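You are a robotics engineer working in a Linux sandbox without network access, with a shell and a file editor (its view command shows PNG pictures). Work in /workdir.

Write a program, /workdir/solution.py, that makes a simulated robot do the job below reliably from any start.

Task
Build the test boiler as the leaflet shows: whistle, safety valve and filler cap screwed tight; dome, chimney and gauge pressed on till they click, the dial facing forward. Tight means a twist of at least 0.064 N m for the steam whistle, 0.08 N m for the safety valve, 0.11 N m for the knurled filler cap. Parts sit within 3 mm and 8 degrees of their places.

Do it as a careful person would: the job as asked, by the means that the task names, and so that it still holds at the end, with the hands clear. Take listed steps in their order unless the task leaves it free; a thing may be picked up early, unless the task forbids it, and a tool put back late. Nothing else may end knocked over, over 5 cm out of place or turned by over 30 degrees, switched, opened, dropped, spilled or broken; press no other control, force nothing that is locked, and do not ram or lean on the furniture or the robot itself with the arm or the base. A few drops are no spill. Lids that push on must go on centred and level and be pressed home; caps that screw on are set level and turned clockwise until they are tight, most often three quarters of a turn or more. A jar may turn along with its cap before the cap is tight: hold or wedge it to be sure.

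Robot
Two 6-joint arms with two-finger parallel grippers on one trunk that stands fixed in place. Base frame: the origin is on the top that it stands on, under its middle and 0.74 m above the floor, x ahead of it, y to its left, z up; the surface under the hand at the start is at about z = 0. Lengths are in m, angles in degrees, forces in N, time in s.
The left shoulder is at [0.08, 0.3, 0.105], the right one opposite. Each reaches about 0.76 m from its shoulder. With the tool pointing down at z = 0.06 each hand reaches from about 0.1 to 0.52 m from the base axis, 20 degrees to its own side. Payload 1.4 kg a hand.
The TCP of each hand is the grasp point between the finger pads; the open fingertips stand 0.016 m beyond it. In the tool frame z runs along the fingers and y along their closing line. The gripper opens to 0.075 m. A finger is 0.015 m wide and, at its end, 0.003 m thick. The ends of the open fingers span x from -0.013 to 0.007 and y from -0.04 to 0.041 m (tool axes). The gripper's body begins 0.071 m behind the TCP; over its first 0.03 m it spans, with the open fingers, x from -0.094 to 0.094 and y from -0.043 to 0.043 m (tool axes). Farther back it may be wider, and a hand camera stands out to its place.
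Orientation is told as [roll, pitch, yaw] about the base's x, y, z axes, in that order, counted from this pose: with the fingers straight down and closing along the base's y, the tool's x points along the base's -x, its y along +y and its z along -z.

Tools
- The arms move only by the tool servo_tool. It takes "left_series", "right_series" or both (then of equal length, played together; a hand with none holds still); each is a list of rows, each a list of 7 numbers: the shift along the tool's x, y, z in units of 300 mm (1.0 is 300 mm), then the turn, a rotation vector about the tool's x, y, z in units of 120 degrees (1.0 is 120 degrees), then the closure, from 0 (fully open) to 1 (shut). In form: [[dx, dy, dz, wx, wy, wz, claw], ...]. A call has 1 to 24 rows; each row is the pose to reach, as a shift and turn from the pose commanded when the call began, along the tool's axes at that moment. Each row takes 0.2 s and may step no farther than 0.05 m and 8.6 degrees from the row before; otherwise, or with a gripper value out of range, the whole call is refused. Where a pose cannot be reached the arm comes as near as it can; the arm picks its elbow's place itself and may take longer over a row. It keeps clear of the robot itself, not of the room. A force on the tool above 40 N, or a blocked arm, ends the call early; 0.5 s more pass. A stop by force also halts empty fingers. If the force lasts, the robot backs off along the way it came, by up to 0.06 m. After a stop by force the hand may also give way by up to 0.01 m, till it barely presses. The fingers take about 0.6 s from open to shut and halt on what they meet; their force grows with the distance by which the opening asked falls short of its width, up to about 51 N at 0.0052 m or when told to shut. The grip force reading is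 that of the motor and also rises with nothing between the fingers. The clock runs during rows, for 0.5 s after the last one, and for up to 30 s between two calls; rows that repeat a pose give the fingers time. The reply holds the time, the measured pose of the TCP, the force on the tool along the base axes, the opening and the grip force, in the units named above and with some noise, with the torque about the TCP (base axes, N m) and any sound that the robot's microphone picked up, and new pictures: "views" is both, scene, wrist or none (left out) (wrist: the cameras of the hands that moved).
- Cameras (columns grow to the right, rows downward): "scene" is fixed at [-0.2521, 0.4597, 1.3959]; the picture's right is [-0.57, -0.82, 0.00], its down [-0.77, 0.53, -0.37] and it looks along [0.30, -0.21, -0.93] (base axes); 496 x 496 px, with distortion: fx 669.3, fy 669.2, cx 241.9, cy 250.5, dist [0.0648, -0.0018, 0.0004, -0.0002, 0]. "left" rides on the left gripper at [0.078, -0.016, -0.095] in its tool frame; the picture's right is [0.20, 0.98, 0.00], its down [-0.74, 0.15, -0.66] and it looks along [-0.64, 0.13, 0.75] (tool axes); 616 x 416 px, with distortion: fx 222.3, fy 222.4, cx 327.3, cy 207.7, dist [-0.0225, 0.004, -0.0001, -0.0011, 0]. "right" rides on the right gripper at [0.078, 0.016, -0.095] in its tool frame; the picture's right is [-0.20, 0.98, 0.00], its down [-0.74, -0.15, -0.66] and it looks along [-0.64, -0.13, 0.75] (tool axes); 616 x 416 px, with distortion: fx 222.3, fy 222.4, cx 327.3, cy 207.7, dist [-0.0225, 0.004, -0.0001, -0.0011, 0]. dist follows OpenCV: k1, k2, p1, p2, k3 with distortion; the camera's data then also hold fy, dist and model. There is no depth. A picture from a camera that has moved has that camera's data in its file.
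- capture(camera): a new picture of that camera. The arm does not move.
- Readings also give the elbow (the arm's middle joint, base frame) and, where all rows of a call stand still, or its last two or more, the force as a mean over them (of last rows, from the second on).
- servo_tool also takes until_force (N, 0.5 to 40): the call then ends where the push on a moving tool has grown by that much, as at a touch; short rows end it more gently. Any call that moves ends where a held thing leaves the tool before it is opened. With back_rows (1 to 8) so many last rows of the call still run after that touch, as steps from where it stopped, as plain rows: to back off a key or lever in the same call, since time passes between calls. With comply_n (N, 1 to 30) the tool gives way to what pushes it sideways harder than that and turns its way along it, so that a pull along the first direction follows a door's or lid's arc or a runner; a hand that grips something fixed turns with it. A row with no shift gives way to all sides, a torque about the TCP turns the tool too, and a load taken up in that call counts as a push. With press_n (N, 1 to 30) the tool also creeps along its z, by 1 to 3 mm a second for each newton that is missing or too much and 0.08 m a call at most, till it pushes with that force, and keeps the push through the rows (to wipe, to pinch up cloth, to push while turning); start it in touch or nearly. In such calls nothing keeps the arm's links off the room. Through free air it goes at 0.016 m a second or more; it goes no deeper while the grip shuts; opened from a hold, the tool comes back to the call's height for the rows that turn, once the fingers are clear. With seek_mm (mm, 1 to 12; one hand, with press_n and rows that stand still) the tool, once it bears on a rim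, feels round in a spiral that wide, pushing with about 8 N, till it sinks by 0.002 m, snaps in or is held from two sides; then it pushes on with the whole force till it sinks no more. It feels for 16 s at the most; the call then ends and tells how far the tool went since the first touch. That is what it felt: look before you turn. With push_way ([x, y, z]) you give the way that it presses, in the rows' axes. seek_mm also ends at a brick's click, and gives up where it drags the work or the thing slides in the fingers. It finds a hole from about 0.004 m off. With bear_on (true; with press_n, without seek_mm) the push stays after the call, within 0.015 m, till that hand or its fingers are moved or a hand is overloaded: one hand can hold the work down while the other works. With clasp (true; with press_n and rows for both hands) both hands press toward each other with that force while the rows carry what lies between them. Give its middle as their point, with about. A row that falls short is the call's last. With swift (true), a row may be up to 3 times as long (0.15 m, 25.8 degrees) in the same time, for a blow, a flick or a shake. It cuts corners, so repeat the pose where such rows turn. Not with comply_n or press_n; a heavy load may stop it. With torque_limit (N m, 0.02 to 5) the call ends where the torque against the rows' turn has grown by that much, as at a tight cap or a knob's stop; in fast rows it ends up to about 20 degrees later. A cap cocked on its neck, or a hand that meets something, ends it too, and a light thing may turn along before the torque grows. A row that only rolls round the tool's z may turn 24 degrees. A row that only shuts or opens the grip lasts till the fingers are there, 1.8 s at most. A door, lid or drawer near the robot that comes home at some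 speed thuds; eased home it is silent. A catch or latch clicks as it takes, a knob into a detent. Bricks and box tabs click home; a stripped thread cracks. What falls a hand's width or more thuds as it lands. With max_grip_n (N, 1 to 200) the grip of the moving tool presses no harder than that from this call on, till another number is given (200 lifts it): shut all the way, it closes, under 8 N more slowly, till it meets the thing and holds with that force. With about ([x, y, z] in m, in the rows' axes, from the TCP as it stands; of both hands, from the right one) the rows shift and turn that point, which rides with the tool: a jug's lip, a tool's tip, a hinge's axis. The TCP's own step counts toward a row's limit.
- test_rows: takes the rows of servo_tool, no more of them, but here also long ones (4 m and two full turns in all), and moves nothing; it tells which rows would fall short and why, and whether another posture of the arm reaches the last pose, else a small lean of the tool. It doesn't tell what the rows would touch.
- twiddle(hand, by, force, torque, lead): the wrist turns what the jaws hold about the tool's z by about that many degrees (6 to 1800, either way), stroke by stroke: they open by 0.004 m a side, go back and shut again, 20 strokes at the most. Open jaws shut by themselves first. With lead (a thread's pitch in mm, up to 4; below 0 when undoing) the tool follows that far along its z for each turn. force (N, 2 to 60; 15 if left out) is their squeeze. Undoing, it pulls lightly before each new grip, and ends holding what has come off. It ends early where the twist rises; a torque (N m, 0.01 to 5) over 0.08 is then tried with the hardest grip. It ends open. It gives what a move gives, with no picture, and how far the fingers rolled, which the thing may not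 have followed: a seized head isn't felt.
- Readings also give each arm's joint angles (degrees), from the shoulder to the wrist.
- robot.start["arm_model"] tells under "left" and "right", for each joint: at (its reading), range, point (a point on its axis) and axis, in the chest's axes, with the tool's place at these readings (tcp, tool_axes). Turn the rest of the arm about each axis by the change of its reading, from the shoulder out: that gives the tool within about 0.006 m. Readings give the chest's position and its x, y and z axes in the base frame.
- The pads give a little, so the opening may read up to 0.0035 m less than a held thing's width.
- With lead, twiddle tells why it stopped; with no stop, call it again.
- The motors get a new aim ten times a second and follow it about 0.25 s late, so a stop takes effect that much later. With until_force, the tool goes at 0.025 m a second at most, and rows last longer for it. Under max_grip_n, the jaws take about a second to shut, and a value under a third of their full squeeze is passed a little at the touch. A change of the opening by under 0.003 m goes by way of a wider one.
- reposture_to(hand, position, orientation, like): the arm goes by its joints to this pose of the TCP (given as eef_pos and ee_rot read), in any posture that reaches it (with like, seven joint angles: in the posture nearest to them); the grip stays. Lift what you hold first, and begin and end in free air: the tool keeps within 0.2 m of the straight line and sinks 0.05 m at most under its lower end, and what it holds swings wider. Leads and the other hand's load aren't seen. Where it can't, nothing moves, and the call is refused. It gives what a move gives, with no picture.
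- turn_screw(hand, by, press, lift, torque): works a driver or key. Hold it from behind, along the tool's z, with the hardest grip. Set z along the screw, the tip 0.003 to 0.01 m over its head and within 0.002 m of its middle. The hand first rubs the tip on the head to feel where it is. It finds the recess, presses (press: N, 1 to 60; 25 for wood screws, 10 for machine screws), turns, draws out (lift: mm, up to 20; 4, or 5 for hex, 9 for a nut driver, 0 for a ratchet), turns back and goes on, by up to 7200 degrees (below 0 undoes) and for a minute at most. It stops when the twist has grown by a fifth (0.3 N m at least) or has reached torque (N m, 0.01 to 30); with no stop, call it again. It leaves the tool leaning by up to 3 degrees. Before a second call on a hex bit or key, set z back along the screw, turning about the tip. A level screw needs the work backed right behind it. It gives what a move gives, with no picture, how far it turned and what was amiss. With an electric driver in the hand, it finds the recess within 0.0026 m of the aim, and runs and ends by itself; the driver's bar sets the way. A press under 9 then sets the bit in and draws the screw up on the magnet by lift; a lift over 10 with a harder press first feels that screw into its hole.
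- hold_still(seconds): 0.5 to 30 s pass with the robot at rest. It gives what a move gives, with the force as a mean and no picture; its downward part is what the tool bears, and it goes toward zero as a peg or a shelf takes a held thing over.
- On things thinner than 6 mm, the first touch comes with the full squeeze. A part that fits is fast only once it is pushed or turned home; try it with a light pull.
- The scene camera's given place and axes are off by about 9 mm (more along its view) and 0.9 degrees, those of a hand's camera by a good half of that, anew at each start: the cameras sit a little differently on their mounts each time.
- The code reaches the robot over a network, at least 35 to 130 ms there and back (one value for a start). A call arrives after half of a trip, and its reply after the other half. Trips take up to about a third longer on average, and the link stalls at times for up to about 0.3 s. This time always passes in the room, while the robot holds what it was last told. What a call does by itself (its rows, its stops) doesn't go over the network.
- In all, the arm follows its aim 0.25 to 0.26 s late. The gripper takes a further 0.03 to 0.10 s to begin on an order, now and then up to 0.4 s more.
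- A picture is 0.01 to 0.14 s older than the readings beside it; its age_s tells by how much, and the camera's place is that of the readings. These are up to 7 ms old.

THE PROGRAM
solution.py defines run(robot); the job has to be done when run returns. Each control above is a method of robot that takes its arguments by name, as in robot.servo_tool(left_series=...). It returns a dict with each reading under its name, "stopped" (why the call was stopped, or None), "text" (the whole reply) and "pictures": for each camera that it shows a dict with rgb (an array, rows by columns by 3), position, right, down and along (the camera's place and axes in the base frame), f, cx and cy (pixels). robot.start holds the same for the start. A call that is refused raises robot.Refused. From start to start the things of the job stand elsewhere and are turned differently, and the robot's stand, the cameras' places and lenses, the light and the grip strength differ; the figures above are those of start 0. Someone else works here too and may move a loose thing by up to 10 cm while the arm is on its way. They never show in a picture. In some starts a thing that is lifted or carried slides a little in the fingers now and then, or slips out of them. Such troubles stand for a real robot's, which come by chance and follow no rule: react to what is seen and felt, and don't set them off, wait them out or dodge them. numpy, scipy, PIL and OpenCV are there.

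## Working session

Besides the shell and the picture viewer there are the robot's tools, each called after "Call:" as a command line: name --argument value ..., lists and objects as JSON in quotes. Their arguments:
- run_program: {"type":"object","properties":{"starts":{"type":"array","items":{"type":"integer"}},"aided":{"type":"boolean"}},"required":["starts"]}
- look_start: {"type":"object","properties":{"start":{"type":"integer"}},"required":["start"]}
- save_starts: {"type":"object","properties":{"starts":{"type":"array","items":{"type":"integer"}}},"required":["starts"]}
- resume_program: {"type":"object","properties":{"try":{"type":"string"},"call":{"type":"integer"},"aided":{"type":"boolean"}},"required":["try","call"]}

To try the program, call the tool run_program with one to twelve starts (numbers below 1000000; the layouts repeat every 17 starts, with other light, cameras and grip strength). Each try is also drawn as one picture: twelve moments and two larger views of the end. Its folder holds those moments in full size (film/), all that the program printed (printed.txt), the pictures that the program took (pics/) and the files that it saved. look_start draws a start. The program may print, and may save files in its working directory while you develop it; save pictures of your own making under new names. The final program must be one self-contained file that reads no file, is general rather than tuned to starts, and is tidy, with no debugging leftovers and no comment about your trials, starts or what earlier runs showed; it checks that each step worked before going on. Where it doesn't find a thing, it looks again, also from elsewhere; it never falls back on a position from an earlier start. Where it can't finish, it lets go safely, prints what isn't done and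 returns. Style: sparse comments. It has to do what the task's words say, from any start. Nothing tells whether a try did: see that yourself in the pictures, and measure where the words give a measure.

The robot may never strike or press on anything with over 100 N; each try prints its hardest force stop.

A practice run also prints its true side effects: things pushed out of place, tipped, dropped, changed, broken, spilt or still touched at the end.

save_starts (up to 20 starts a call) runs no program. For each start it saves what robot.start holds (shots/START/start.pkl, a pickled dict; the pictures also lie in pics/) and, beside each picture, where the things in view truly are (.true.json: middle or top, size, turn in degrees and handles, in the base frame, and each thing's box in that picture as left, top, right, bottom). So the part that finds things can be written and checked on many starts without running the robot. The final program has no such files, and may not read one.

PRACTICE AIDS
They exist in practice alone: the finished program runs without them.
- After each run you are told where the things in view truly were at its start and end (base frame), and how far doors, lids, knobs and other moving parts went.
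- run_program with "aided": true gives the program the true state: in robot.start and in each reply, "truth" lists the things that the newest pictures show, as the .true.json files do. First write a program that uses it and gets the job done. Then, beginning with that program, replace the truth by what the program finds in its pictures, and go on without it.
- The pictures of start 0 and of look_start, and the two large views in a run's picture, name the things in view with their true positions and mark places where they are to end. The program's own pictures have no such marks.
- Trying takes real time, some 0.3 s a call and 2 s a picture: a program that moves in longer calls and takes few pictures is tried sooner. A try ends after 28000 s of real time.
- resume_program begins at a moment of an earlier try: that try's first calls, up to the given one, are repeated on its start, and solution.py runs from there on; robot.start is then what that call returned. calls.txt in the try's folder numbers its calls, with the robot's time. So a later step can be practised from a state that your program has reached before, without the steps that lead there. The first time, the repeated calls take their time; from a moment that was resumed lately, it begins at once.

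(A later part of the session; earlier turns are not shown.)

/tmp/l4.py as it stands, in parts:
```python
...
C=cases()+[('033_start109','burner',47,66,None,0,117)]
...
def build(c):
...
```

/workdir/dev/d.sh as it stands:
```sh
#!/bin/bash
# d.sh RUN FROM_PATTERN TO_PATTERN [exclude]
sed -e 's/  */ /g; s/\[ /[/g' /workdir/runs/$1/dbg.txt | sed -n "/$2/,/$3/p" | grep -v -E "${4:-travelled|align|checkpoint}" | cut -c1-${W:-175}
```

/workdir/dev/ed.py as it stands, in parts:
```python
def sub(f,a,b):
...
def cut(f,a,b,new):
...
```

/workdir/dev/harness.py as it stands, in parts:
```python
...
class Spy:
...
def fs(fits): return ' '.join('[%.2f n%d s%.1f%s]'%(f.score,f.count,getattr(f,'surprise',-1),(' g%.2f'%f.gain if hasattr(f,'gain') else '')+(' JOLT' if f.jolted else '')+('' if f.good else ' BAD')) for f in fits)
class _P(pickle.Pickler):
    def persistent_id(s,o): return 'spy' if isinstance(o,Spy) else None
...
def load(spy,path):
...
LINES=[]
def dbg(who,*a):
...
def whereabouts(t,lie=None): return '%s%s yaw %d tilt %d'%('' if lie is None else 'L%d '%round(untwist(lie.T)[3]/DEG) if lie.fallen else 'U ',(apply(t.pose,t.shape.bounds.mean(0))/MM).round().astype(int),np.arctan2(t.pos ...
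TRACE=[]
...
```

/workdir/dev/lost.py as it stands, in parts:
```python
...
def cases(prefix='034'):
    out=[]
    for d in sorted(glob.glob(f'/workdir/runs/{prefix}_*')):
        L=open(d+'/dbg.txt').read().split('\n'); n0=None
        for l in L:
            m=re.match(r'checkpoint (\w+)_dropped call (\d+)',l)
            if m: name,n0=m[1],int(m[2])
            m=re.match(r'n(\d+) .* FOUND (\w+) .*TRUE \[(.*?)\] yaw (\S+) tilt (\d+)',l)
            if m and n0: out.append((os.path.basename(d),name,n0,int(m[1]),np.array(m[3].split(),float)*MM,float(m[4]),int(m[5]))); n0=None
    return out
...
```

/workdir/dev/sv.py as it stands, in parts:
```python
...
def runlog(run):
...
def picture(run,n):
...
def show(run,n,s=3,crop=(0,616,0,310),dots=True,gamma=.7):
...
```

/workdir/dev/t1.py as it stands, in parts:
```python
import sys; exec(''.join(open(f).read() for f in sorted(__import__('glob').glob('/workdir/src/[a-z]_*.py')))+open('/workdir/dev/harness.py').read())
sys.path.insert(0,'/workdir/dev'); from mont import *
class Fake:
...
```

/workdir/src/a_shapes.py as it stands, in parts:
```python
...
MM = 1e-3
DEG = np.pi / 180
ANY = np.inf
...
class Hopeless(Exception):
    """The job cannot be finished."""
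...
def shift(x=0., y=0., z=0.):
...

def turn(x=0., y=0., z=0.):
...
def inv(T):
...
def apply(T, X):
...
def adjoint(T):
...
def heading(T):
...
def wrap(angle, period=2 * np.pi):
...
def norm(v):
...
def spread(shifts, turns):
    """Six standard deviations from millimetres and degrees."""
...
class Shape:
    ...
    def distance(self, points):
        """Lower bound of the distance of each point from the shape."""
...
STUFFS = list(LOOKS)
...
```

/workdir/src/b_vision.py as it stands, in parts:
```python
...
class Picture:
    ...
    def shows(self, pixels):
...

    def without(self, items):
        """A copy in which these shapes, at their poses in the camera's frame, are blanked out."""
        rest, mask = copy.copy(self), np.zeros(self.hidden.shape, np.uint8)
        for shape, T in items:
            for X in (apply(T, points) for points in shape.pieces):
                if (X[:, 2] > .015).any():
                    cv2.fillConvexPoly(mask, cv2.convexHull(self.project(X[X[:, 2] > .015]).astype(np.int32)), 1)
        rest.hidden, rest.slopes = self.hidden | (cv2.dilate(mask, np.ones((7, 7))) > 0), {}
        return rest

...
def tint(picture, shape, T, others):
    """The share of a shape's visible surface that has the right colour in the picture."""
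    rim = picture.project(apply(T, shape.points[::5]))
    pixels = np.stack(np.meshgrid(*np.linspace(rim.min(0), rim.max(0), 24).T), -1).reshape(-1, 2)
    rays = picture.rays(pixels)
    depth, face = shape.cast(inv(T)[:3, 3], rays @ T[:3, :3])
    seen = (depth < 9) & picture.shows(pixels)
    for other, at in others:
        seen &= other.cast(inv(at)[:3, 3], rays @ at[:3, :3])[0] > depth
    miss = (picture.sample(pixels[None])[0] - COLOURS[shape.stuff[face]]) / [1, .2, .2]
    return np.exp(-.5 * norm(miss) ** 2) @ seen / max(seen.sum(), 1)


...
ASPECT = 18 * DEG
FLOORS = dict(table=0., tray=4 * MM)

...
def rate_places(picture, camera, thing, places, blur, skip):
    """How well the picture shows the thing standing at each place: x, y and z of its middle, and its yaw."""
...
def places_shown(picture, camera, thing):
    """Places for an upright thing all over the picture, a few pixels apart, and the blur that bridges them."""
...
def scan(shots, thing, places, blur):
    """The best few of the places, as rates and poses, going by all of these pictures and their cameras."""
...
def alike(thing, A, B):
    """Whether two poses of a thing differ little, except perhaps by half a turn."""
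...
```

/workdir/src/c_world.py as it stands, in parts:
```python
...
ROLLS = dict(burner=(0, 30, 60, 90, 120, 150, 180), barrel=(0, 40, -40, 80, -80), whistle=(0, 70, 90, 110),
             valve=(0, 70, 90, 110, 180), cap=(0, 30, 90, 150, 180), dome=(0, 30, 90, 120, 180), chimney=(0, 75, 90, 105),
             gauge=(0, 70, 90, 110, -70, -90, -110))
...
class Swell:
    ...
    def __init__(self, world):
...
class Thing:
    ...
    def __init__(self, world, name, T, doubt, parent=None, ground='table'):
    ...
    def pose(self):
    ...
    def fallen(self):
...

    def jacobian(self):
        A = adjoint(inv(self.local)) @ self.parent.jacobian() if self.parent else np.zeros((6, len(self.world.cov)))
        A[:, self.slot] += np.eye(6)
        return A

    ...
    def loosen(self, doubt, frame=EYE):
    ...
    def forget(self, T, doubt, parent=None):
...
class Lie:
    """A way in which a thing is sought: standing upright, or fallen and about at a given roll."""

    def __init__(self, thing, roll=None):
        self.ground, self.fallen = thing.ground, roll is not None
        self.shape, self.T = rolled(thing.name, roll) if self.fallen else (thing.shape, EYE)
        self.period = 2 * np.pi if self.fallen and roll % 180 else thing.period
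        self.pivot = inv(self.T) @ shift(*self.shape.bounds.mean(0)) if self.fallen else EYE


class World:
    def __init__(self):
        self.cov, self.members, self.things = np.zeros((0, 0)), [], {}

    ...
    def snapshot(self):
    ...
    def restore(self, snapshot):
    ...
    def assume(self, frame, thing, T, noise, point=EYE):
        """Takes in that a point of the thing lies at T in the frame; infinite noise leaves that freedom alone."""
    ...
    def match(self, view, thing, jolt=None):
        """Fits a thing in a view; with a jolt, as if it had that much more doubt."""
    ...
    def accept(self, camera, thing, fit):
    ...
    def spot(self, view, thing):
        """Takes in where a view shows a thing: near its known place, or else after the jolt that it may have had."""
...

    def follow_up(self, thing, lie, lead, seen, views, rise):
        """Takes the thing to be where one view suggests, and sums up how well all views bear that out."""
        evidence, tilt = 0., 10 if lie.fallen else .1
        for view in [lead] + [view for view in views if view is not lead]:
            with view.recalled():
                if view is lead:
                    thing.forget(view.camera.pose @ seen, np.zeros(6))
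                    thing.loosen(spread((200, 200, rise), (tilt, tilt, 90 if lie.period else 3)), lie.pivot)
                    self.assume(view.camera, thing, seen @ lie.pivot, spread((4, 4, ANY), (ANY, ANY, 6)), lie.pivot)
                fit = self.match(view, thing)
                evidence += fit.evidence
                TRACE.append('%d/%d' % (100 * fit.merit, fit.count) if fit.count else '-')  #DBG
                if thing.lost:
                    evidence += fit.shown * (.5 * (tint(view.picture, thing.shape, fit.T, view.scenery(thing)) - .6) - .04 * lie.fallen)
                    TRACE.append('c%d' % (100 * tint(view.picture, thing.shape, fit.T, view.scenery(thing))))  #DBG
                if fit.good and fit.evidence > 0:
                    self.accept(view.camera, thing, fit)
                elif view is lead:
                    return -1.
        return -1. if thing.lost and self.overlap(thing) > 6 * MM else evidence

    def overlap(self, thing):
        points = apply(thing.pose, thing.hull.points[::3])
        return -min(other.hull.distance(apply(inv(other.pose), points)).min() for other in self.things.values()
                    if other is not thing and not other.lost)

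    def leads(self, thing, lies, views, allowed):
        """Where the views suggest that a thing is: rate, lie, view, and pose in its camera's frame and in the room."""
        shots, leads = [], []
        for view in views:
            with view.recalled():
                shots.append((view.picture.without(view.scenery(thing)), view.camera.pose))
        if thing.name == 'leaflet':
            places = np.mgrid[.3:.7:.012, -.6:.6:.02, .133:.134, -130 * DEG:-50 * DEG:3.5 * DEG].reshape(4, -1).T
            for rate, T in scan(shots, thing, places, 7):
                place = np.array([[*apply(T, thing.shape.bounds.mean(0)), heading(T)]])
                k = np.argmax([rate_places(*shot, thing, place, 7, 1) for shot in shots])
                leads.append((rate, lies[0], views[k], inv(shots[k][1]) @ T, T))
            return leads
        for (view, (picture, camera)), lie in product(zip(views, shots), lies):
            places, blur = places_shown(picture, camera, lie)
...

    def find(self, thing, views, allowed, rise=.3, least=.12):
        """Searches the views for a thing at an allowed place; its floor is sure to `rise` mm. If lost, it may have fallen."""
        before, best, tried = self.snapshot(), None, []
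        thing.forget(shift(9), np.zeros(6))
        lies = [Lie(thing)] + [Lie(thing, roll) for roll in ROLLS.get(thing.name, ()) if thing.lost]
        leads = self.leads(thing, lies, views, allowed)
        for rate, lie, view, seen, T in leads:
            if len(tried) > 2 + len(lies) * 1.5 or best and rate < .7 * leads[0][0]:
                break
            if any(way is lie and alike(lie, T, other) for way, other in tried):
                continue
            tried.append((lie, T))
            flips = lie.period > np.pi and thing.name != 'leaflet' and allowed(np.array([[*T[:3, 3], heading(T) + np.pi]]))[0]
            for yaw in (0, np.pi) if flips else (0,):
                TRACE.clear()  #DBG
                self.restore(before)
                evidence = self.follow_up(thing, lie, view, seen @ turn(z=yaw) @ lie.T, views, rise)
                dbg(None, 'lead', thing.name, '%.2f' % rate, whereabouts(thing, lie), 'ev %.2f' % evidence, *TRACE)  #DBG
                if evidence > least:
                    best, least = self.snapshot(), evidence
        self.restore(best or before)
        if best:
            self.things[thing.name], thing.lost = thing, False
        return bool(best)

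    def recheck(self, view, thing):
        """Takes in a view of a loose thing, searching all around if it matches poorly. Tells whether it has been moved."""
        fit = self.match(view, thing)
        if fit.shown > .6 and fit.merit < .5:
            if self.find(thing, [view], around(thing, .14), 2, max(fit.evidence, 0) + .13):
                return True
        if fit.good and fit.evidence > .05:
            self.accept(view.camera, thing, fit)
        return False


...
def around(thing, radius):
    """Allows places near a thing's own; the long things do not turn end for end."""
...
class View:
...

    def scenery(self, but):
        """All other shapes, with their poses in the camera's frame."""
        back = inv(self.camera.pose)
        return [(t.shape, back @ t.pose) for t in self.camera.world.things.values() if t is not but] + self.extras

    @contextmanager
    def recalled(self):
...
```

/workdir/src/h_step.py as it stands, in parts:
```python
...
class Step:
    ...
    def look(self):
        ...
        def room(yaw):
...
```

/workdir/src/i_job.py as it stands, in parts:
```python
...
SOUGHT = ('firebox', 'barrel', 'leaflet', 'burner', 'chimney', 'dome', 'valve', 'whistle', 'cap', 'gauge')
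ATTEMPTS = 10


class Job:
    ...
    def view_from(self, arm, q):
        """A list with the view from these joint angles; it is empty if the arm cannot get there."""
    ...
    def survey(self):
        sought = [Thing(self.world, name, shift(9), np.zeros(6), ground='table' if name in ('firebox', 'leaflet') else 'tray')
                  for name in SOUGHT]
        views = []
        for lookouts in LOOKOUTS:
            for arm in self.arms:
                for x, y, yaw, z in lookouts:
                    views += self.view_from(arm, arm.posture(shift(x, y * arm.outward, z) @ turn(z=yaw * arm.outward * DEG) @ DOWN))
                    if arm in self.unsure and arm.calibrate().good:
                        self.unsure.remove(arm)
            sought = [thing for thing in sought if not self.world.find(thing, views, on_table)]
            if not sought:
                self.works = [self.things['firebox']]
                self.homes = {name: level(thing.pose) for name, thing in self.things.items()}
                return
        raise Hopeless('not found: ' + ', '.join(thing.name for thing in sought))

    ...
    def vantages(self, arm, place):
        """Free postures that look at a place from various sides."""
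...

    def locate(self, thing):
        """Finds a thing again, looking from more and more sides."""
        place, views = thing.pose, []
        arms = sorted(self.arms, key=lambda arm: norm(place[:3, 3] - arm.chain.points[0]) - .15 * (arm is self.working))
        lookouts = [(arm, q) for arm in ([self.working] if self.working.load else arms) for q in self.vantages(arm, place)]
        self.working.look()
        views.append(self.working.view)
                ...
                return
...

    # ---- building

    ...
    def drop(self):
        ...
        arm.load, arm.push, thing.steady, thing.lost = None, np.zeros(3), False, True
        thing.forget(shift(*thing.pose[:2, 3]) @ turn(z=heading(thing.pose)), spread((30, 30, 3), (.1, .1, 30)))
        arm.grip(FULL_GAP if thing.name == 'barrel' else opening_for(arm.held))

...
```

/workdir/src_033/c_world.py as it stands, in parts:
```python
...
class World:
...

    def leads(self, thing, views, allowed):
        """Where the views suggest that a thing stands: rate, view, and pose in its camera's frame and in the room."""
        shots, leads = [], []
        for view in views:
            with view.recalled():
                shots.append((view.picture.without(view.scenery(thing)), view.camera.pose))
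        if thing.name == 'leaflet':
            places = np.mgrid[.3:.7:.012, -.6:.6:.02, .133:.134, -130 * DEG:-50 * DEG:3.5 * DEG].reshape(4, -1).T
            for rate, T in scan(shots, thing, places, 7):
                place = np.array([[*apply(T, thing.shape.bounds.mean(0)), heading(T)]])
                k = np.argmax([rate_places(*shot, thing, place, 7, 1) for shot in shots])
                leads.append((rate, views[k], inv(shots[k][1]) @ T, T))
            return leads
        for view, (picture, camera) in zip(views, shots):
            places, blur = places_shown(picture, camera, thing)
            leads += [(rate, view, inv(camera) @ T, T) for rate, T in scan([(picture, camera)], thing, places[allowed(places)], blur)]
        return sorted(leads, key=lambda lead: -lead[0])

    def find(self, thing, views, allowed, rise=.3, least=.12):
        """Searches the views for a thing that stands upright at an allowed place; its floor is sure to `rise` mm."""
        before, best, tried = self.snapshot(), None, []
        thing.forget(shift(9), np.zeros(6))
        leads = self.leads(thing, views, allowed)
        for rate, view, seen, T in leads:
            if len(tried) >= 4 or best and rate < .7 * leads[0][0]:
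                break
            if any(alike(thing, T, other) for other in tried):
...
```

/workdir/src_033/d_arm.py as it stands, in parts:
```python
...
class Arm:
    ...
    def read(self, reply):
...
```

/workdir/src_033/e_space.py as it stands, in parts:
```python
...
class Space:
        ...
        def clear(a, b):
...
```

```bash
cd /workdir; export OMP_NUM_THREADS=1; python3 - <<'E'
import sys; sys.path.insert(0,'dev')
from ed import *
V='src/b_vision.py'; W='src/c_world.py'; J='src/i_job.py'
sub(V,'''    def without(self, items):''','''    def without(self, items, margin=3):''')
sub(V,"cv2.dilate(mask, np.ones((7, 7))) > 0), {}","cv2.dilate(mask, np.ones((2 * margin + 1,) * 2)) > 0), {}")
sub(V,'''    """The share of a shape's visible surface that has the right colour in the picture."""''','''    """The share of a shape's visible surface that has the right colour in the picture; gloss may have any."""''')
sub(V,"seen = (depth < 9) & picture.shows(pixels)\n","seen = (depth < 9) & picture.shows(pixels) & (shape.stuff[face] != STUFFS.index('gloss'))\n")
sub(V,"return np.exp(-.5 * norm(miss) ** 2) @ seen / max(seen.sum(), 1)","return (np.exp(-.5 * norm(miss) ** 2) @ seen + 4) / (seen.sum() + 10)")
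sub(V,"FLOORS = dict(table=0., tray=4 * MM)","FLOORS = dict(table=0., tray=4 * MM, wood=14 * MM)")
sub(W,'''    def __init__(self, thing, roll=None):
        self.ground, self.fallen = thing.ground, roll is not None''','''    def __init__(self, thing, ground, roll=None):
        self.ground, self.fallen = ground, roll is not None''')
sub(W,"self.cov, self.members, self.things = np.zeros((0, 0)), [], {}","self.cov, self.members, self.things, self.backdrops = np.zeros((0, 0)), [], {}, []")
cut(W,"    def follow_up(","    def recheck(",'''    def follow_up(self, thing, lie, lead, seen, views, rise):
        """Takes the thing to be where one view suggests, and sums up how well all views bear that out."""
        evidence, shown, tilt = 0., 0., 10 if lie.fallen else .1
        for view in [lead] + [view for view in views if view is not lead]:
            with view.recalled():
                if view is lead:
                    thing.forget(view.camera.pose @ seen, np.zeros(6))
                    thing.loosen(spread((200, 200, rise), (tilt, tilt, 90 if lie.period else 3)), lie.pivot)
                    self.assume(view.camera, thing, seen @ lie.pivot, spread((4, 4, ANY), (ANY, ANY, 6)), lie.pivot)
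                fit = self.match(view, thing)
                TRACE.append('%d/%d' % (100 * fit.merit, fit.count) if fit.count else '-')  #DBG
                if thing.lost and fit.shown:
                    colour = tint(view.picture, thing.shape, fit.T, view.scenery(thing))
                    fit.evidence = fit.shown * (max(fit.merit, 0) + .5 * colour - .4)
                    TRACE.append('c%d' % (100 * colour))  #DBG
                evidence, shown = evidence + fit.evidence, shown + fit.shown
                if fit.good and fit.evidence > 0:
                    self.accept(view.camera, thing, fit)
                elif view is lead:
                    return -1.
        return evidence - shown * self.misgiving(thing) if thing.lost and evidence > 0 else evidence

    def misgiving(self, thing):
        """What speaks against a place: it is taken, the thing could not rest so, or it looked alike there before."""
        points = apply(thing.pose, thing.hull.points[::3])
        gap = min(other.hull.distance(apply(inv(other.pose), points)).min() for other in self.things.values()
                  if other is not thing and not other.lost)
        if gap < -6 * MM:
            return 1.
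        unsteady = min(abs(wrap(np.arccos(thing.pose[2, 2].clip(-1, 1)), np.pi / 2)) / (20 * DEG), 1) * (gap > 3 * MM)
        earlier = [(.1, .3)]
        for view in self.backdrops:
            with view.recalled():
                fit = self.match(view, thing)
            earlier.append((max(fit.merit, 0), fit.shown))
        merits, weights = np.transpose(earlier)
        TRACE.append('old%d' % (100 * np.average(merits, weights=weights)))  #DBG
        return np.average(merits, weights=weights) + .05 * thing.fallen + .15 * unsteady

    def shot(self, view, *kept):
        """A view's picture, with all but these things blanked out, and its camera's pose."""
        with view.recalled():
            return view.picture.without(view.scenery(*kept)), view.camera.pose

    def leaflet_leads(self, thing, lie, views):
        shots = [self.shot(view, thing) for view in views]
        places = np.mgrid[.3:.7:.012, -.6:.6:.02, .133:.134, -130 * DEG:-50 * DEG:3.5 * DEG].reshape(4, -1).T
        for rate, T in scan(shots, thing, places, 7):
            place = np.array([[*apply(T, thing.shape.bounds.mean(0)), heading(T)]])
            k = np.argmax([rate_places(*shot, thing, place, 7, 1) for shot in shots])
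            yield rate, lie, views[k], inv(shots[k][1]) @ T, T

    def leads(self, thing, lies, views, allowed):
        """Where the views suggest that a thing is: rate, lie, view, and pose in its camera's frame and in the room."""
        for view, (ground, ways) in product(views, groupby(lies, lambda lie: lie.ground)):
            pass

    def find(self, thing, views, allowed, rise=.3, least=.12):
        """Searches the views for a thing at an allowed place; its floor is sure to `rise` mm. If lost, it may have fallen."""
        before, best, tried = self.snapshot(), None, []
        thing.forget(shift(9), np.zeros(6))
        leads = sorted(self.leads(thing, views, allowed), key=lambda lead: -lead[0])
        for rate, lie, view, seen, T in leads:
            if best and rate < (.45 if thing.lost else .7) * leads[0][0]:
                break
            rivals = [other for way, other in tried if way is lie]
            if len(rivals) > (2 if lie.fallen else 3) or any(alike(lie, T, other) for other in rivals):
                continue
            tried.append((lie, T))
            flips = lie.period > np.pi and thing.name != 'leaflet' and allowed(np.array([[*T[:3, 3], heading(T) + np.pi]]))[0]
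            for yaw in (0, np.pi) if flips else (0,):
                TRACE.clear()  #DBG
                self.restore(before)
                evidence = self.follow_up(thing, lie, view, seen @ turn(z=yaw) @ lie.T, views, rise)
                dbg(None, 'lead', thing.name, '%.2f' % rate, whereabouts(thing, lie), 'ev %.2f' % evidence, *TRACE)  #DBG
                if evidence > least:
                    best, least = self.snapshot(), evidence
        self.restore(best or before)
        if best:
            self.things[thing.name], thing.lost = thing, False
        return bool(best)

''')
cut(W,"    def leaflet_leads(","    def find(",'''    def leads(self, thing, views, allowed):
        """Where the views suggest that a thing is: rate, lie, view, and pose in its camera's frame and in the room."""
        if thing.name == 'leaflet':
            yield from self.leaflet_leads(thing, views)
            return
        rolls = ROLLS.get(thing.name, ()) if thing.lost else ()
        for beneath in (None, self.things['firebox']) if rolls else (None,):
            lies = [Lie(thing, 'wood' if beneath else thing.ground, roll) for roll in (None, *rolls)]
            for view in views:
                shot = self.shot(view, thing, beneath)
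                for lie in lies:
                    places, blur = places_shown(*shot, lie)
                    keep = allowed(places) & (beneath is None or beneath.covers(places[:, :3]))
                    for rate, T in scan([shot], lie, places[keep], blur):
                        yield rate, lie, view, inv(shot[1]) @ T, T

    def leaflet_leads(self, leaflet, views):
        """No single view shows much of the leaflet, so its places are rated in all of them at once."""
        shots, lie = [self.shot(view, leaflet) for view in views], Lie(leaflet, 'table')
        places = np.mgrid[.3:.7:.012, -.6:.6:.02, .133:.134, -130 * DEG:-50 * DEG:3.5 * DEG].reshape(4, -1).T
        for rate, T in scan(shots, leaflet, places, 7):
            place = np.array([[*apply(T, leaflet.shape.bounds.mean(0)), heading(T)]])
            k = np.argmax([rate_places(*shot, leaflet, place, 7, 1) for shot in shots])
            yield rate, lie, views[k], inv(shots[k][1]) @ T, T

''')
sub(W,'''    def jacobian(self):
        A = adjoint(inv(self.local))''','''    def covers(self, points):
        x = apply(inv(self.pose), points)[:, :2]
        return ((x > self.shape.bounds[0, :2]) & (x < self.shape.bounds[1, :2])).all(1)

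    def jacobian(self):
        A = adjoint(inv(self.local))''')
sub(W,'''    def scenery(self, but):
        """All other shapes, with their poses in the camera's frame."""
        back = inv(self.camera.pose)
        return [(t.shape, back @ t.pose) for t in self.camera.world.things.values() if t is not but] + self.extras
''','''    def scenery(self, *but):
        """All other shapes, with their poses in the camera's frame."""
        back = inv(self.camera.pose)
        return [(t.shape, back @ t.pose) for t in self.camera.world.things.values() if t not in but] + self.extras

    def backdrop(self):
        """The same view with all known things blanked out."""
        rest = copy.copy(self)
        with self.recalled():
            rest.picture = self.picture.without(self.scenery(), 8)
        return rest
''')
sub(J,"                self.works = [self.things['firebox']]\n","                self.works, self.world.backdrops = [self.things['firebox']], [view.backdrop() for view in views]\n")
cut(J,"    def locate(","    # ---- building",'''    def lookouts(self, place):
        arms = sorted(self.arms, key=lambda arm: norm(place[:3, 3] - arm.chain.points[0]) - .15 * (arm is self.working))
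        return [(arm, q) for arm in ([self.working] if self.working.load else arms) for q in self.vantages(arm, place)]

    def glance(self, arm, q):
        """Like view_from, also taking in where the view shows the firebox and the barrel on it."""
        views = self.view_from(arm, q)
        for view, landmark in product(views, self.works):
            landmark.lost = landmark.lost and self.world.match(view, landmark).evidence < .05
            if not landmark.lost:
                self.world.spot(view, landmark)
        return views

    def locate(self, thing):
        """Finds a thing again: looks from more and more sides, and then closely at what seems to be it."""
        self.working.look()
        place, views = thing.pose, [self.working.view]
        for lookout in self.lookouts(place):
            views += self.glance(*lookout)
            if not thing.lost:
                return
            thing.jolt, thing.ground = None, 'table' if thing.name == 'firebox' else 'tray'
            if len(views) > 2 and self.world.find(thing, views[-4:], around(thing, .12 + .025 * len(views)), 4, 0.):
                closer = [view for lookout in self.lookouts(thing.pose)[:3:2] for view in self.glance(*lookout)]
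                thing.lost = True
                if self.world.find(thing, views[-3:] + closer, around(thing, .04), 4, .15):
                    return
                thing.forget(place, ASTRAY)
        raise Hopeless(f'the {thing.name} is not to be found')

''')
sub(J,"turn(z=heading(thing.pose)), spread((30, 30, 3), (.1, .1, 30)))","turn(z=heading(thing.pose)), ASTRAY)")
sub(J,"ATTEMPTS = 10\n","ATTEMPTS = 10\nASTRAY = spread((30, 30, 3), (.1, .1, 30))\n")
s=open('dev/harness.py').read()
s=s.replace("class _P(pickle.Pickler):","""def _pic_get(s): return dict({k:v for k,v in vars(s).items() if k not in('look','slopes','rgb','hidden')},rgb=cv2.imencode('.jpg',s.rgb,[cv2.IMWRITE_JPEG_QUALITY,95,cv2.IMWRITE_JPEG_SAMPLING_FACTOR,cv2.IMWRITE_JPEG_SAMPLING_FACTOR_444])[1],bits=np.packbits(s.hidden))
def _pic_set(s,d):
    if 'bits' in d:
        rgb=cv2.imdecode(d['rgb'],1); p=Picture(dict(rgb=rgb,f=1,cx=0,cy=0,position=(0,0,0),right=(1,0,0),down=(0,1,0),along=(0,0,1)))
        d=dict(d,rgb=rgb,look=p.look,slopes={},hidden=np.unpackbits(d['bits'])[:p.hidden.size].reshape(p.hidden.shape)>0); del d['bits']
    vars(s).update(d)
_pic_copy=lambda s:(lambda p:(vars(p).update(vars(s)),p)[1])(Picture.__new__(Picture))
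Picture.__getstate__,Picture.__setstate__,Picture.__copy__=_pic_get,_pic_set,_pic_copy
class _P(pickle.Pickler):""")
open('dev/harness.py','w').write(s)
E
cat > /tmp/l7.py <<'E'
__name__='x'; exec(open('/tmp/l4.py').read())
for i in map(int,sys.argv[1:]):
    c=C[i]; job,new,old=build(c); w=job.world; th=job.things[c[1]]; th.jolt=None; th.ground='tray'; th.lost=True; w.backdrops=old
    true=c[4] if c[4] is not None else np.array([.154,.027,.02]); t=time.time(); LINES.clear(); m=min(len(new),4)
    ok=w.find(th,new[:m],around(th,.12+.025*max(m,3)),4,0.); ev=lambda l:float(l.split('ev ')[1].split()[0]); ls=sorted(LINES,key=ev)[::-1]
    far=[l for l in ls if norm(np.array(re.search(r'\[(.*?)\]',l)[1].split(),float)*MM-true)>.03]
    print(i,c[0][-3:],c[1],'n%d'%m,ok and 'off %.0f tilt %.0f'%(norm((th.middle-true)[:2])/MM,np.arccos(th.pose[2,2])/DEG),'true tilt',c[6],'ev',ls and ev(ls[0]),'far',far and ev(far[0]),'%.0fs'%(time.time()-t),flush=True)
E
(python3 /tmp/l7.py 0 2 4 6 8 10 12 14 16 18 20 22 24 > /tmp/o1.txt 2>&1 &) ; timeout 570 python3 /tmp/l7.py 1 3 5 7 9 11 13 15 17 19 21 23 > /tmp/o2.txt 2>&1; sleep 20; cat /tmp/o1.txt /tmp/o2.txt | sort -n | cut -c1-150
```

```text
0 102 burner n2 off 14 tilt 6 true tilt 180 ev 0.26 far 0.02 24s
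1 102 valve n3 off 3 tilt 89 true tilt 92 ev 0.45 far [] 11s
2 102 cap n2 off 0 tilt 0 true tilt 0 ev 0.41 far [] 11s
3 102 gauge n4 off 3 tilt 84 true tilt 92 ev 0.32 far -0.02 42s
4 103 burner n2 off 16 tilt 0 true tilt 0 ev 0.68 far 0.26 38s
5 103 cap n2 off 5 tilt 178 true tilt 180 ev 0.54 far [] 11s
6 103 valve n2 off 1 tilt 92 true tilt 92 ev 0.51 far -1.0 10s
7 103 dome n2 off 3 tilt 2 true tilt 0 ev 0.71 far [] 11s
8 106 cap n2 off 6 tilt 0 true tilt 0 ev 0.63 far [] 13s
9 106 valve n2 off 7 tilt 16 true tilt 0 ev 0.39 far [] 11s
10 106 burner n2 off 11 tilt 0 true tilt 0 ev 0.4 far 0.12 28s
11 106 dome n4 off 6 tilt 92 true tilt 93 ev 0.06 far -0.09 21s
12 112 dome n2 off 8 tilt 0 true tilt 0 ev 0.62 far [] 13s
13 112 cap n4 off 9 tilt 0 true tilt 0 ev 0.45 far [] 23s
14 112 valve n2 off 8 tilt 1 true tilt 0 ev 0.65 far [] 11s
15 112 gauge n4 off 10 tilt 1 true tilt 0 ev 0.67 far -0.01 38s
16 114 burner n2 off 12 tilt 0 true tilt 0 ev 0.84 far 0.01 38s
17 114 gauge n2 off 7 tilt 1 true tilt 0 ev 0.69 far [] 21s
18 114 whistle n2 off 9 tilt 91 true tilt 92 ev 0.86 far 0.26 16s
19 114 dome n2 off 10 tilt 3 true tilt 0 ev 0.01 far [] 13s
20 117 chimney n2 off 7 tilt 86 true tilt 91 ev 0.67 far -1.0 10s
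21 117 gauge n4 False true tilt 73 ev -0.03 far -0.11 36s
22 117 cap n4 off 5 tilt 90 true tilt 85 ev 0.25 far -1.0 18s
23 117 burner n4 False true tilt 180 ev -0.01 far -0.01 67s
24 109 burner n4 off 5 tilt 118 true tilt 117 ev 0.73 far -0.04 64s
```

```bash
cd /workdir; export OMP_NUM_THREADS=1; cp /tmp/l4.py dev/lost_build.py; cp /tmp/l7.py dev/lost_eval.py; W=190 dev/d.sh 034_start103 DROPTEST.cap 'DROPTEST.dome' 'checkpoint|lead' | head -50; python3 - <<'E'
import pickle
st,log=pickle.load(open('/workdir/runs/034_start103/log.pkl','rb')); last=None
for n,l in enumerate(log,1):
    for t in l[2].get('truth') or []:
        if 'chimney' in t['name']:
            k=(tuple(round(x,2) for x in t['centre']),t['tilt'])
            if k!=last: print(n,k)
            last=k
E
```

```text
n54 t66 r g75.4 F[0 2 -2] DROPTEST cap 18
n58 t142 l g71.2 F[0 1 -2] travelled [-0.3 -0.1 0.9 -0.4 -0.7 -0.3]
n61 t148 r g38.8 F[2 1 1] travelled [0.3 -0.8 -0.1 0.2 -0.3 0.4]
n62 t148 r g38.8 F[2 1 1] sight [0.57 n114 s0.2 g0.04] [2.42 2.7 32.04 -1.17 -0.33 0.47] err[-0.4 -4.4 0.2] tilt0
n64 t150 r g38.8 F[0 -1 1] sight [0.51 n125 s1.3 g0.06] [-1.42 1.22 14.14 -0.38 -0.31 -0.21] err[-0.6 -4.6 0.2] tilt0
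n66 t152 r g38.8 F[1 0 2] sight [0.48 n131 s0.5 g0.02] [-1.08 -0.03 -0.64 0.01 -0.18 0.11] err[-0.5 -4.6 0.2] tilt0
n66 t152 r g38.8 F[1 0 2] orient [0.48 0.45 0.49 0.51 0.57 0.52] -19.46
n68 t154 r g20.5 F[3 -1 5] held [0.58 n112 s0.5] [-1.13 -0.1 -0.89 -0.03 -0.05 0.15] err[-0.6 -4.7 0.2] tilt0 swell 0.001
n70 t157 r g20.5 F[-1 0 -2] lifted [0.64 n112 s0.3 g0.01] [-1.13 -0.1 -0.89 -0.03 -0.05 0.15] err[0.2 -5.3 0. ] tilt0
n73 t161 r g32.1 F[0 -1 -3] STOP []
n78 t170 r g38.5 F[0 -2 -2] travelled [-0.2 0.1 0.2 -0. -0.2 -0.2]
n79 t170 r g38.5 F[0 -2 -2] FOUND cap [118 -163 16] yaw 18 tilt 177 TRUE [119 -159 14] yaw 20.0 tilt 180 z [0.004, 0.023]
n79 t142 l g71.2 F[0 1 -2] RIGHT cap lean 37>37 roll 102
n83 t188 r g38.5 F[0 0 -1] travelled [1.2 0.3 -0.3 0.4 0.7 0.8]
n87 t196 l g39.1 F[0 0 1] travelled [0.3 0.7 -0.1 -0.1 -0.2 0.3]
n88 t196 l g39.1 F[0 0 1] sight [0.41 n175 s0.5 g0.03] [30.6 -4.85 34.83 0.95 -0.48 0.09] err[0.6 -4.9 0.2] tilt180
n90 t200 l g39.1 F[2 0 1] sight [0.37 n157 s0.8 g0.01] [10.37 -1.05 12.58 0.02 -0.11 0.17] err[0.6 -4.9 0.2] tilt180
n92 t201 l g39.1 F[1 0 2] sight [0.43 n146 s0.9 g0.02] [1.45 -1.08 1.52 0.21 0.4 -0.13] err[0.8 -5. 0.1] tilt180
n95 t212 l g39.1 F[0 3 2] sight [0.43 n146 s0.9 g0.05] [1.65 -0.35 1.02 -0.08 0.4 -0.21] err[0.8 -5.2 -0. ] tilt180
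n97 t214 l g20.4 F[0 1 1] held [0.41 n110 s0.6] [1.84 0.09 0.92 -0.06 0.52 -0.15] err[0.1 -5.3 -0.1] tilt180 swell 0.002
n99 t217 l g20.4 F[0 0 -2] lifted [0.42 n110 s0.4 g0.03] [1.84 0.09 0.92 -0.06 0.52 -0.15] err[1.9 -5.3 1.6] tilt176
n104 t227 l g20.4 F[-1 0 2] travelled [-0. 0.7 0.7 -2.8 -1.1 -0.2]
n109 t239 l g20.4 F[1 -2 -1] STOP ['stopped in row 24 (left hand): the arm was blocked; the commanded pose is now the measured one']
n109 t239 l g20.4 F[1 -2 -1] TROUBLE the left arm was stopped
n113 t250 l g20.4 F[-3 4 0] travelled [0. -0.5 2.1 -0.5 -1.1 0.4]
n120 t264 l g39.5 F[0 1 -2] NOW cap [176 -142 17] yaw -59 tilt 102 TRUE [179 -140 15] yaw 122.0 tilt 90 z [-0.001, 0.03]
n120 t188 r g38.5 F[0 0 -1] RIGHT cap lean 37>31 roll 96
n125 t302 l g39.5 F[0 0 -3] travelled [3.2 3. -1.9 1.5 2.5 1.3]
n129 t308 r g39.5 F[2 0 1] travelled [1.4 -0.3 -0.1 1.9 0.9 1.2]
 FAILED cap TypeError("can't multiply sequence by non-int of type 'numpy.bool'") 2, max(fit.evidence, 0) + .13):
 ~~~~~~~~~^^^^^^^^^^^^^^^^^^^^^^^^^^^^^^^^^^^^^^^^^^^^^^^^^^^^^^^^^^^^^^^^^^
 File "solution.py", line 778, in find
 lies = [Lie(thing, roll) for roll in (None, *ROLLS.get(thing.name, ()) * thing.lost)]
 ~~~~~~~~~~~~~~~~~~~~~~~~~~^~~~~~~~~~~~
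TypeError: can't multiply sequence by non-int of type 'numpy.bool'

n130 t308 r g39.5 F[2 0 1] DROPTEST valve 13
n134 t317 r g31.9 F[-1 -2 -1] travelled [1.3 -0.6 0.8 -0.5 0.8 1. ]
n135 t317 r g31.9 F[-1 -2 -1] sight [0.57 n176 s0.3 g0.02] [1.38 2.34 41.99 0.63 -0.44 -0.54] err[1.1 0.2 0.6] tilt0
n137 t322 r g31.9 F[0 0 1] sight [0.55 n205 s2.1 g0.04] [4.01 1.34 18.28 0.08 0.76 0.3 ] err[1.1 0.3 0.6] tilt0
n139 t324 r g31.9 F[2 1 2] sight [0.54 n218 s0.8 g0.02] [1.47 0.67 1.23 -0.07 0.18 -0.02] err[1.1 0.3 0.6] tilt0
n139 t324 r g31.9 F[2 1 2] orient [0.54 0.56 0.61 0.63 0.58 0.56] 28.19
n141 t329 r g31.9 F[0 0 0] sight [0.62 n225 s1.4 g0.01] [1.13 0.43 -0.94 0.04 0.01 0.26] err[1.2 0.3 0.6] tilt0
n143 t331 r g12.5 F[0 -1 1] held [0.49 n191 s0.9] [0.95 0.08 -0.81 -0.22 -0.08 0.51] err[0.3 1.3 0.7] tilt2 swell -0.000
n145 t334 r g12.5 F[0 1 -2] lifted [0.53 n189 s0.5 g0.01] [0.95 0.08 -0.81 -0.22 -0.08 0.51] err[0.5 0.6 0.3] tilt2
n148 t337 r g24.4 F[0 1 -2] STOP []
n153 t346 r g30.3 F[-1 -2 -2] travelled [-0.2 0.4 -0.2 0.2 0. -0.1]
n154 t346 r g30.3 F[-1 -2 -2] FOUND valve [128 -63 13] yaw 178 tilt 92 TRUE [126 -64 12] yaw 90.0 tilt 92 z [0.003, 0.02]
n154 t302 l g39.5 F[0 0 -3] RIGHT valve lean 7>10 roll 90
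n158 t365 r g30.3 F[0 1 -2] travelled [0.3 0.2 0.4 -0.1 0.2 0.3]
1 ((0.21, -0.1, 0.04), 0)
106 ((0.21, -0.11, 0.04), 14)
108 ((0.21, -0.12, 0.04), 20)
109 ((0.23, -0.15, 0.02), 91)
```

```bash
cd /workdir; export OMP_NUM_THREADS=1; cat > /tmp/l8.py <<'E'
exec(open('/workdir/dev/sv.py').read())
run='034_start103'; st,log,S=runlog(run)
for n in range(99,121):
    k,kw,r,tag=log[n-1]
    if k=='servo_tool': print(n,len(list(kw.values())[0]),r['left_eef_pos'],r['left_ee_rot'],r['left_wrist_force'],r['stopped'])
    elif k=='capture': print(n,'pic',[(t['name'][:9],t['centre'],t['tilt']) for t in r.get('truth') or [] if 'cap' in t['name'] or 'chim' in t['name']])
ns=[n for n in range(99,121) if log[n-1][0]=='capture'][:4]
ims=[show(run,n,1) for n in ns]; cv2.imwrite('/workdir/v/l8.png',np.vstack([np.hstack(ims[:2]),np.hstack(ims[2:4])]))
spy=Spy(Fake(st)); job,_=load(spy,f'/workdir/runs/{run}/cap_dropped.ck')
for t in job.things.values(): print(t.name,whereabouts(t))
E
python3 /tmp/l8.py
```

```text
99 pic [('knurled f', [0.118, -0.144, 0.028], 176), ('black chi', [0.213, -0.105, 0.04], 0)]
100 7 [0.1334, -0.1133, 0.0384] [-1.8, -27.1, -85.4] [-0.7, 0.6, -3.3] None
102 8 [0.1718, -0.0767, 0.1283] [-8.1, -13.7, -45.0] [-0.3, -0.3, -2.3] None
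103 11 [0.1739, -0.0826, 0.1462] [-10.7, 16.2, 0.5] [-1.1, 1.2, 0.1] None
104 9 [0.1895, -0.1158, 0.1233] [5.2, 37.9, 33.9] [-1.0, 0.1, 2.0] None
105 pic [('knurled f', [0.172, -0.129, 0.11], 105), ('black chi', [0.213, -0.105, 0.04], 0)]
106 16 [0.1845, -0.1358, 0.0951] [0.2, 46.5, 31.8] [1.8, 0.6, 15.1] None
107 pic [('knurled f', [0.167, -0.148, 0.087], 96), ('black chi', [0.208, -0.113, 0.042], 14)]
108 6 [0.1955, -0.1458, 0.0959] [-8.6, 49.5, 26.4] [-0.5, -0.6, 22.3] None
109 24 [0.2062, -0.1574, 0.063] [-14.8, 45.2, 21.1] [1.2, -1.5, -0.8] stopped in row 24 (left hand): the arm was blocked; the commanded pose is now the measured one
110 12 [0.2106, -0.1602, 0.1268] [-18.2, 44.1, 18.9] [-0.2, 0.2, -2.8] None
111 23 [0.212, -0.1609, 0.1342] [-19.4, 42.8, 18.8] [-0.5, 1.0, -0.6] None
113 6 [0.1968, -0.1251, 0.1195] [1.5, 37.8, 31.2] [-3.2, 4.4, -0.5] None
114 pic [('knurled f', [0.183, -0.138, 0.107], 107), ('black chi', [0.232, -0.151, 0.018], 91)]
115 16 [0.1894, -0.125, 0.0507] [2.9, 39.5, 32.4] [1.0, -0.5, 1.1] None
116 pic [('knurled f', [0.175, -0.137, 0.038], 105), ('black chi', [0.232, -0.151, 0.018], 91)]
117 5 [0.1921, -0.1246, 0.0397] [2.0, 38.8, 31.7] [-0.6, -0.1, 5.5] None
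118 8 [0.1908, -0.1259, 0.0399] [1.7, 40.0, 31.8] [-0.1, 1.7, 8.2] None
119 3 [0.1899, -0.1254, 0.04] [2.0, 40.3, 32.0] [-1.6, 4.7, 8.1] None
120 19 [0.1821, -0.1304, 0.114] [0.4, 41.2, 30.8] [0.3, 0.9, -2.3] None
firebox [194 189  31] yaw -91 tilt 0
barrel [224 489  43] yaw -91 tilt 0
leaflet [465 162 133] yaw -81 tilt 0
burner [147 440  11] yaw 88 tilt 0
chimney [ 214 -112   41] yaw -41 tilt 0
dome [216 -46  19] yaw -21 tilt 0
valve [ 138 -110   21] yaw -58 tilt 0
whistle [140 -44  24] yaw -37 tilt 0
cap [ 121 -110    9] yaw -30 tilt 0
gauge [ 212 -178   27] yaw -91 tilt 0
```

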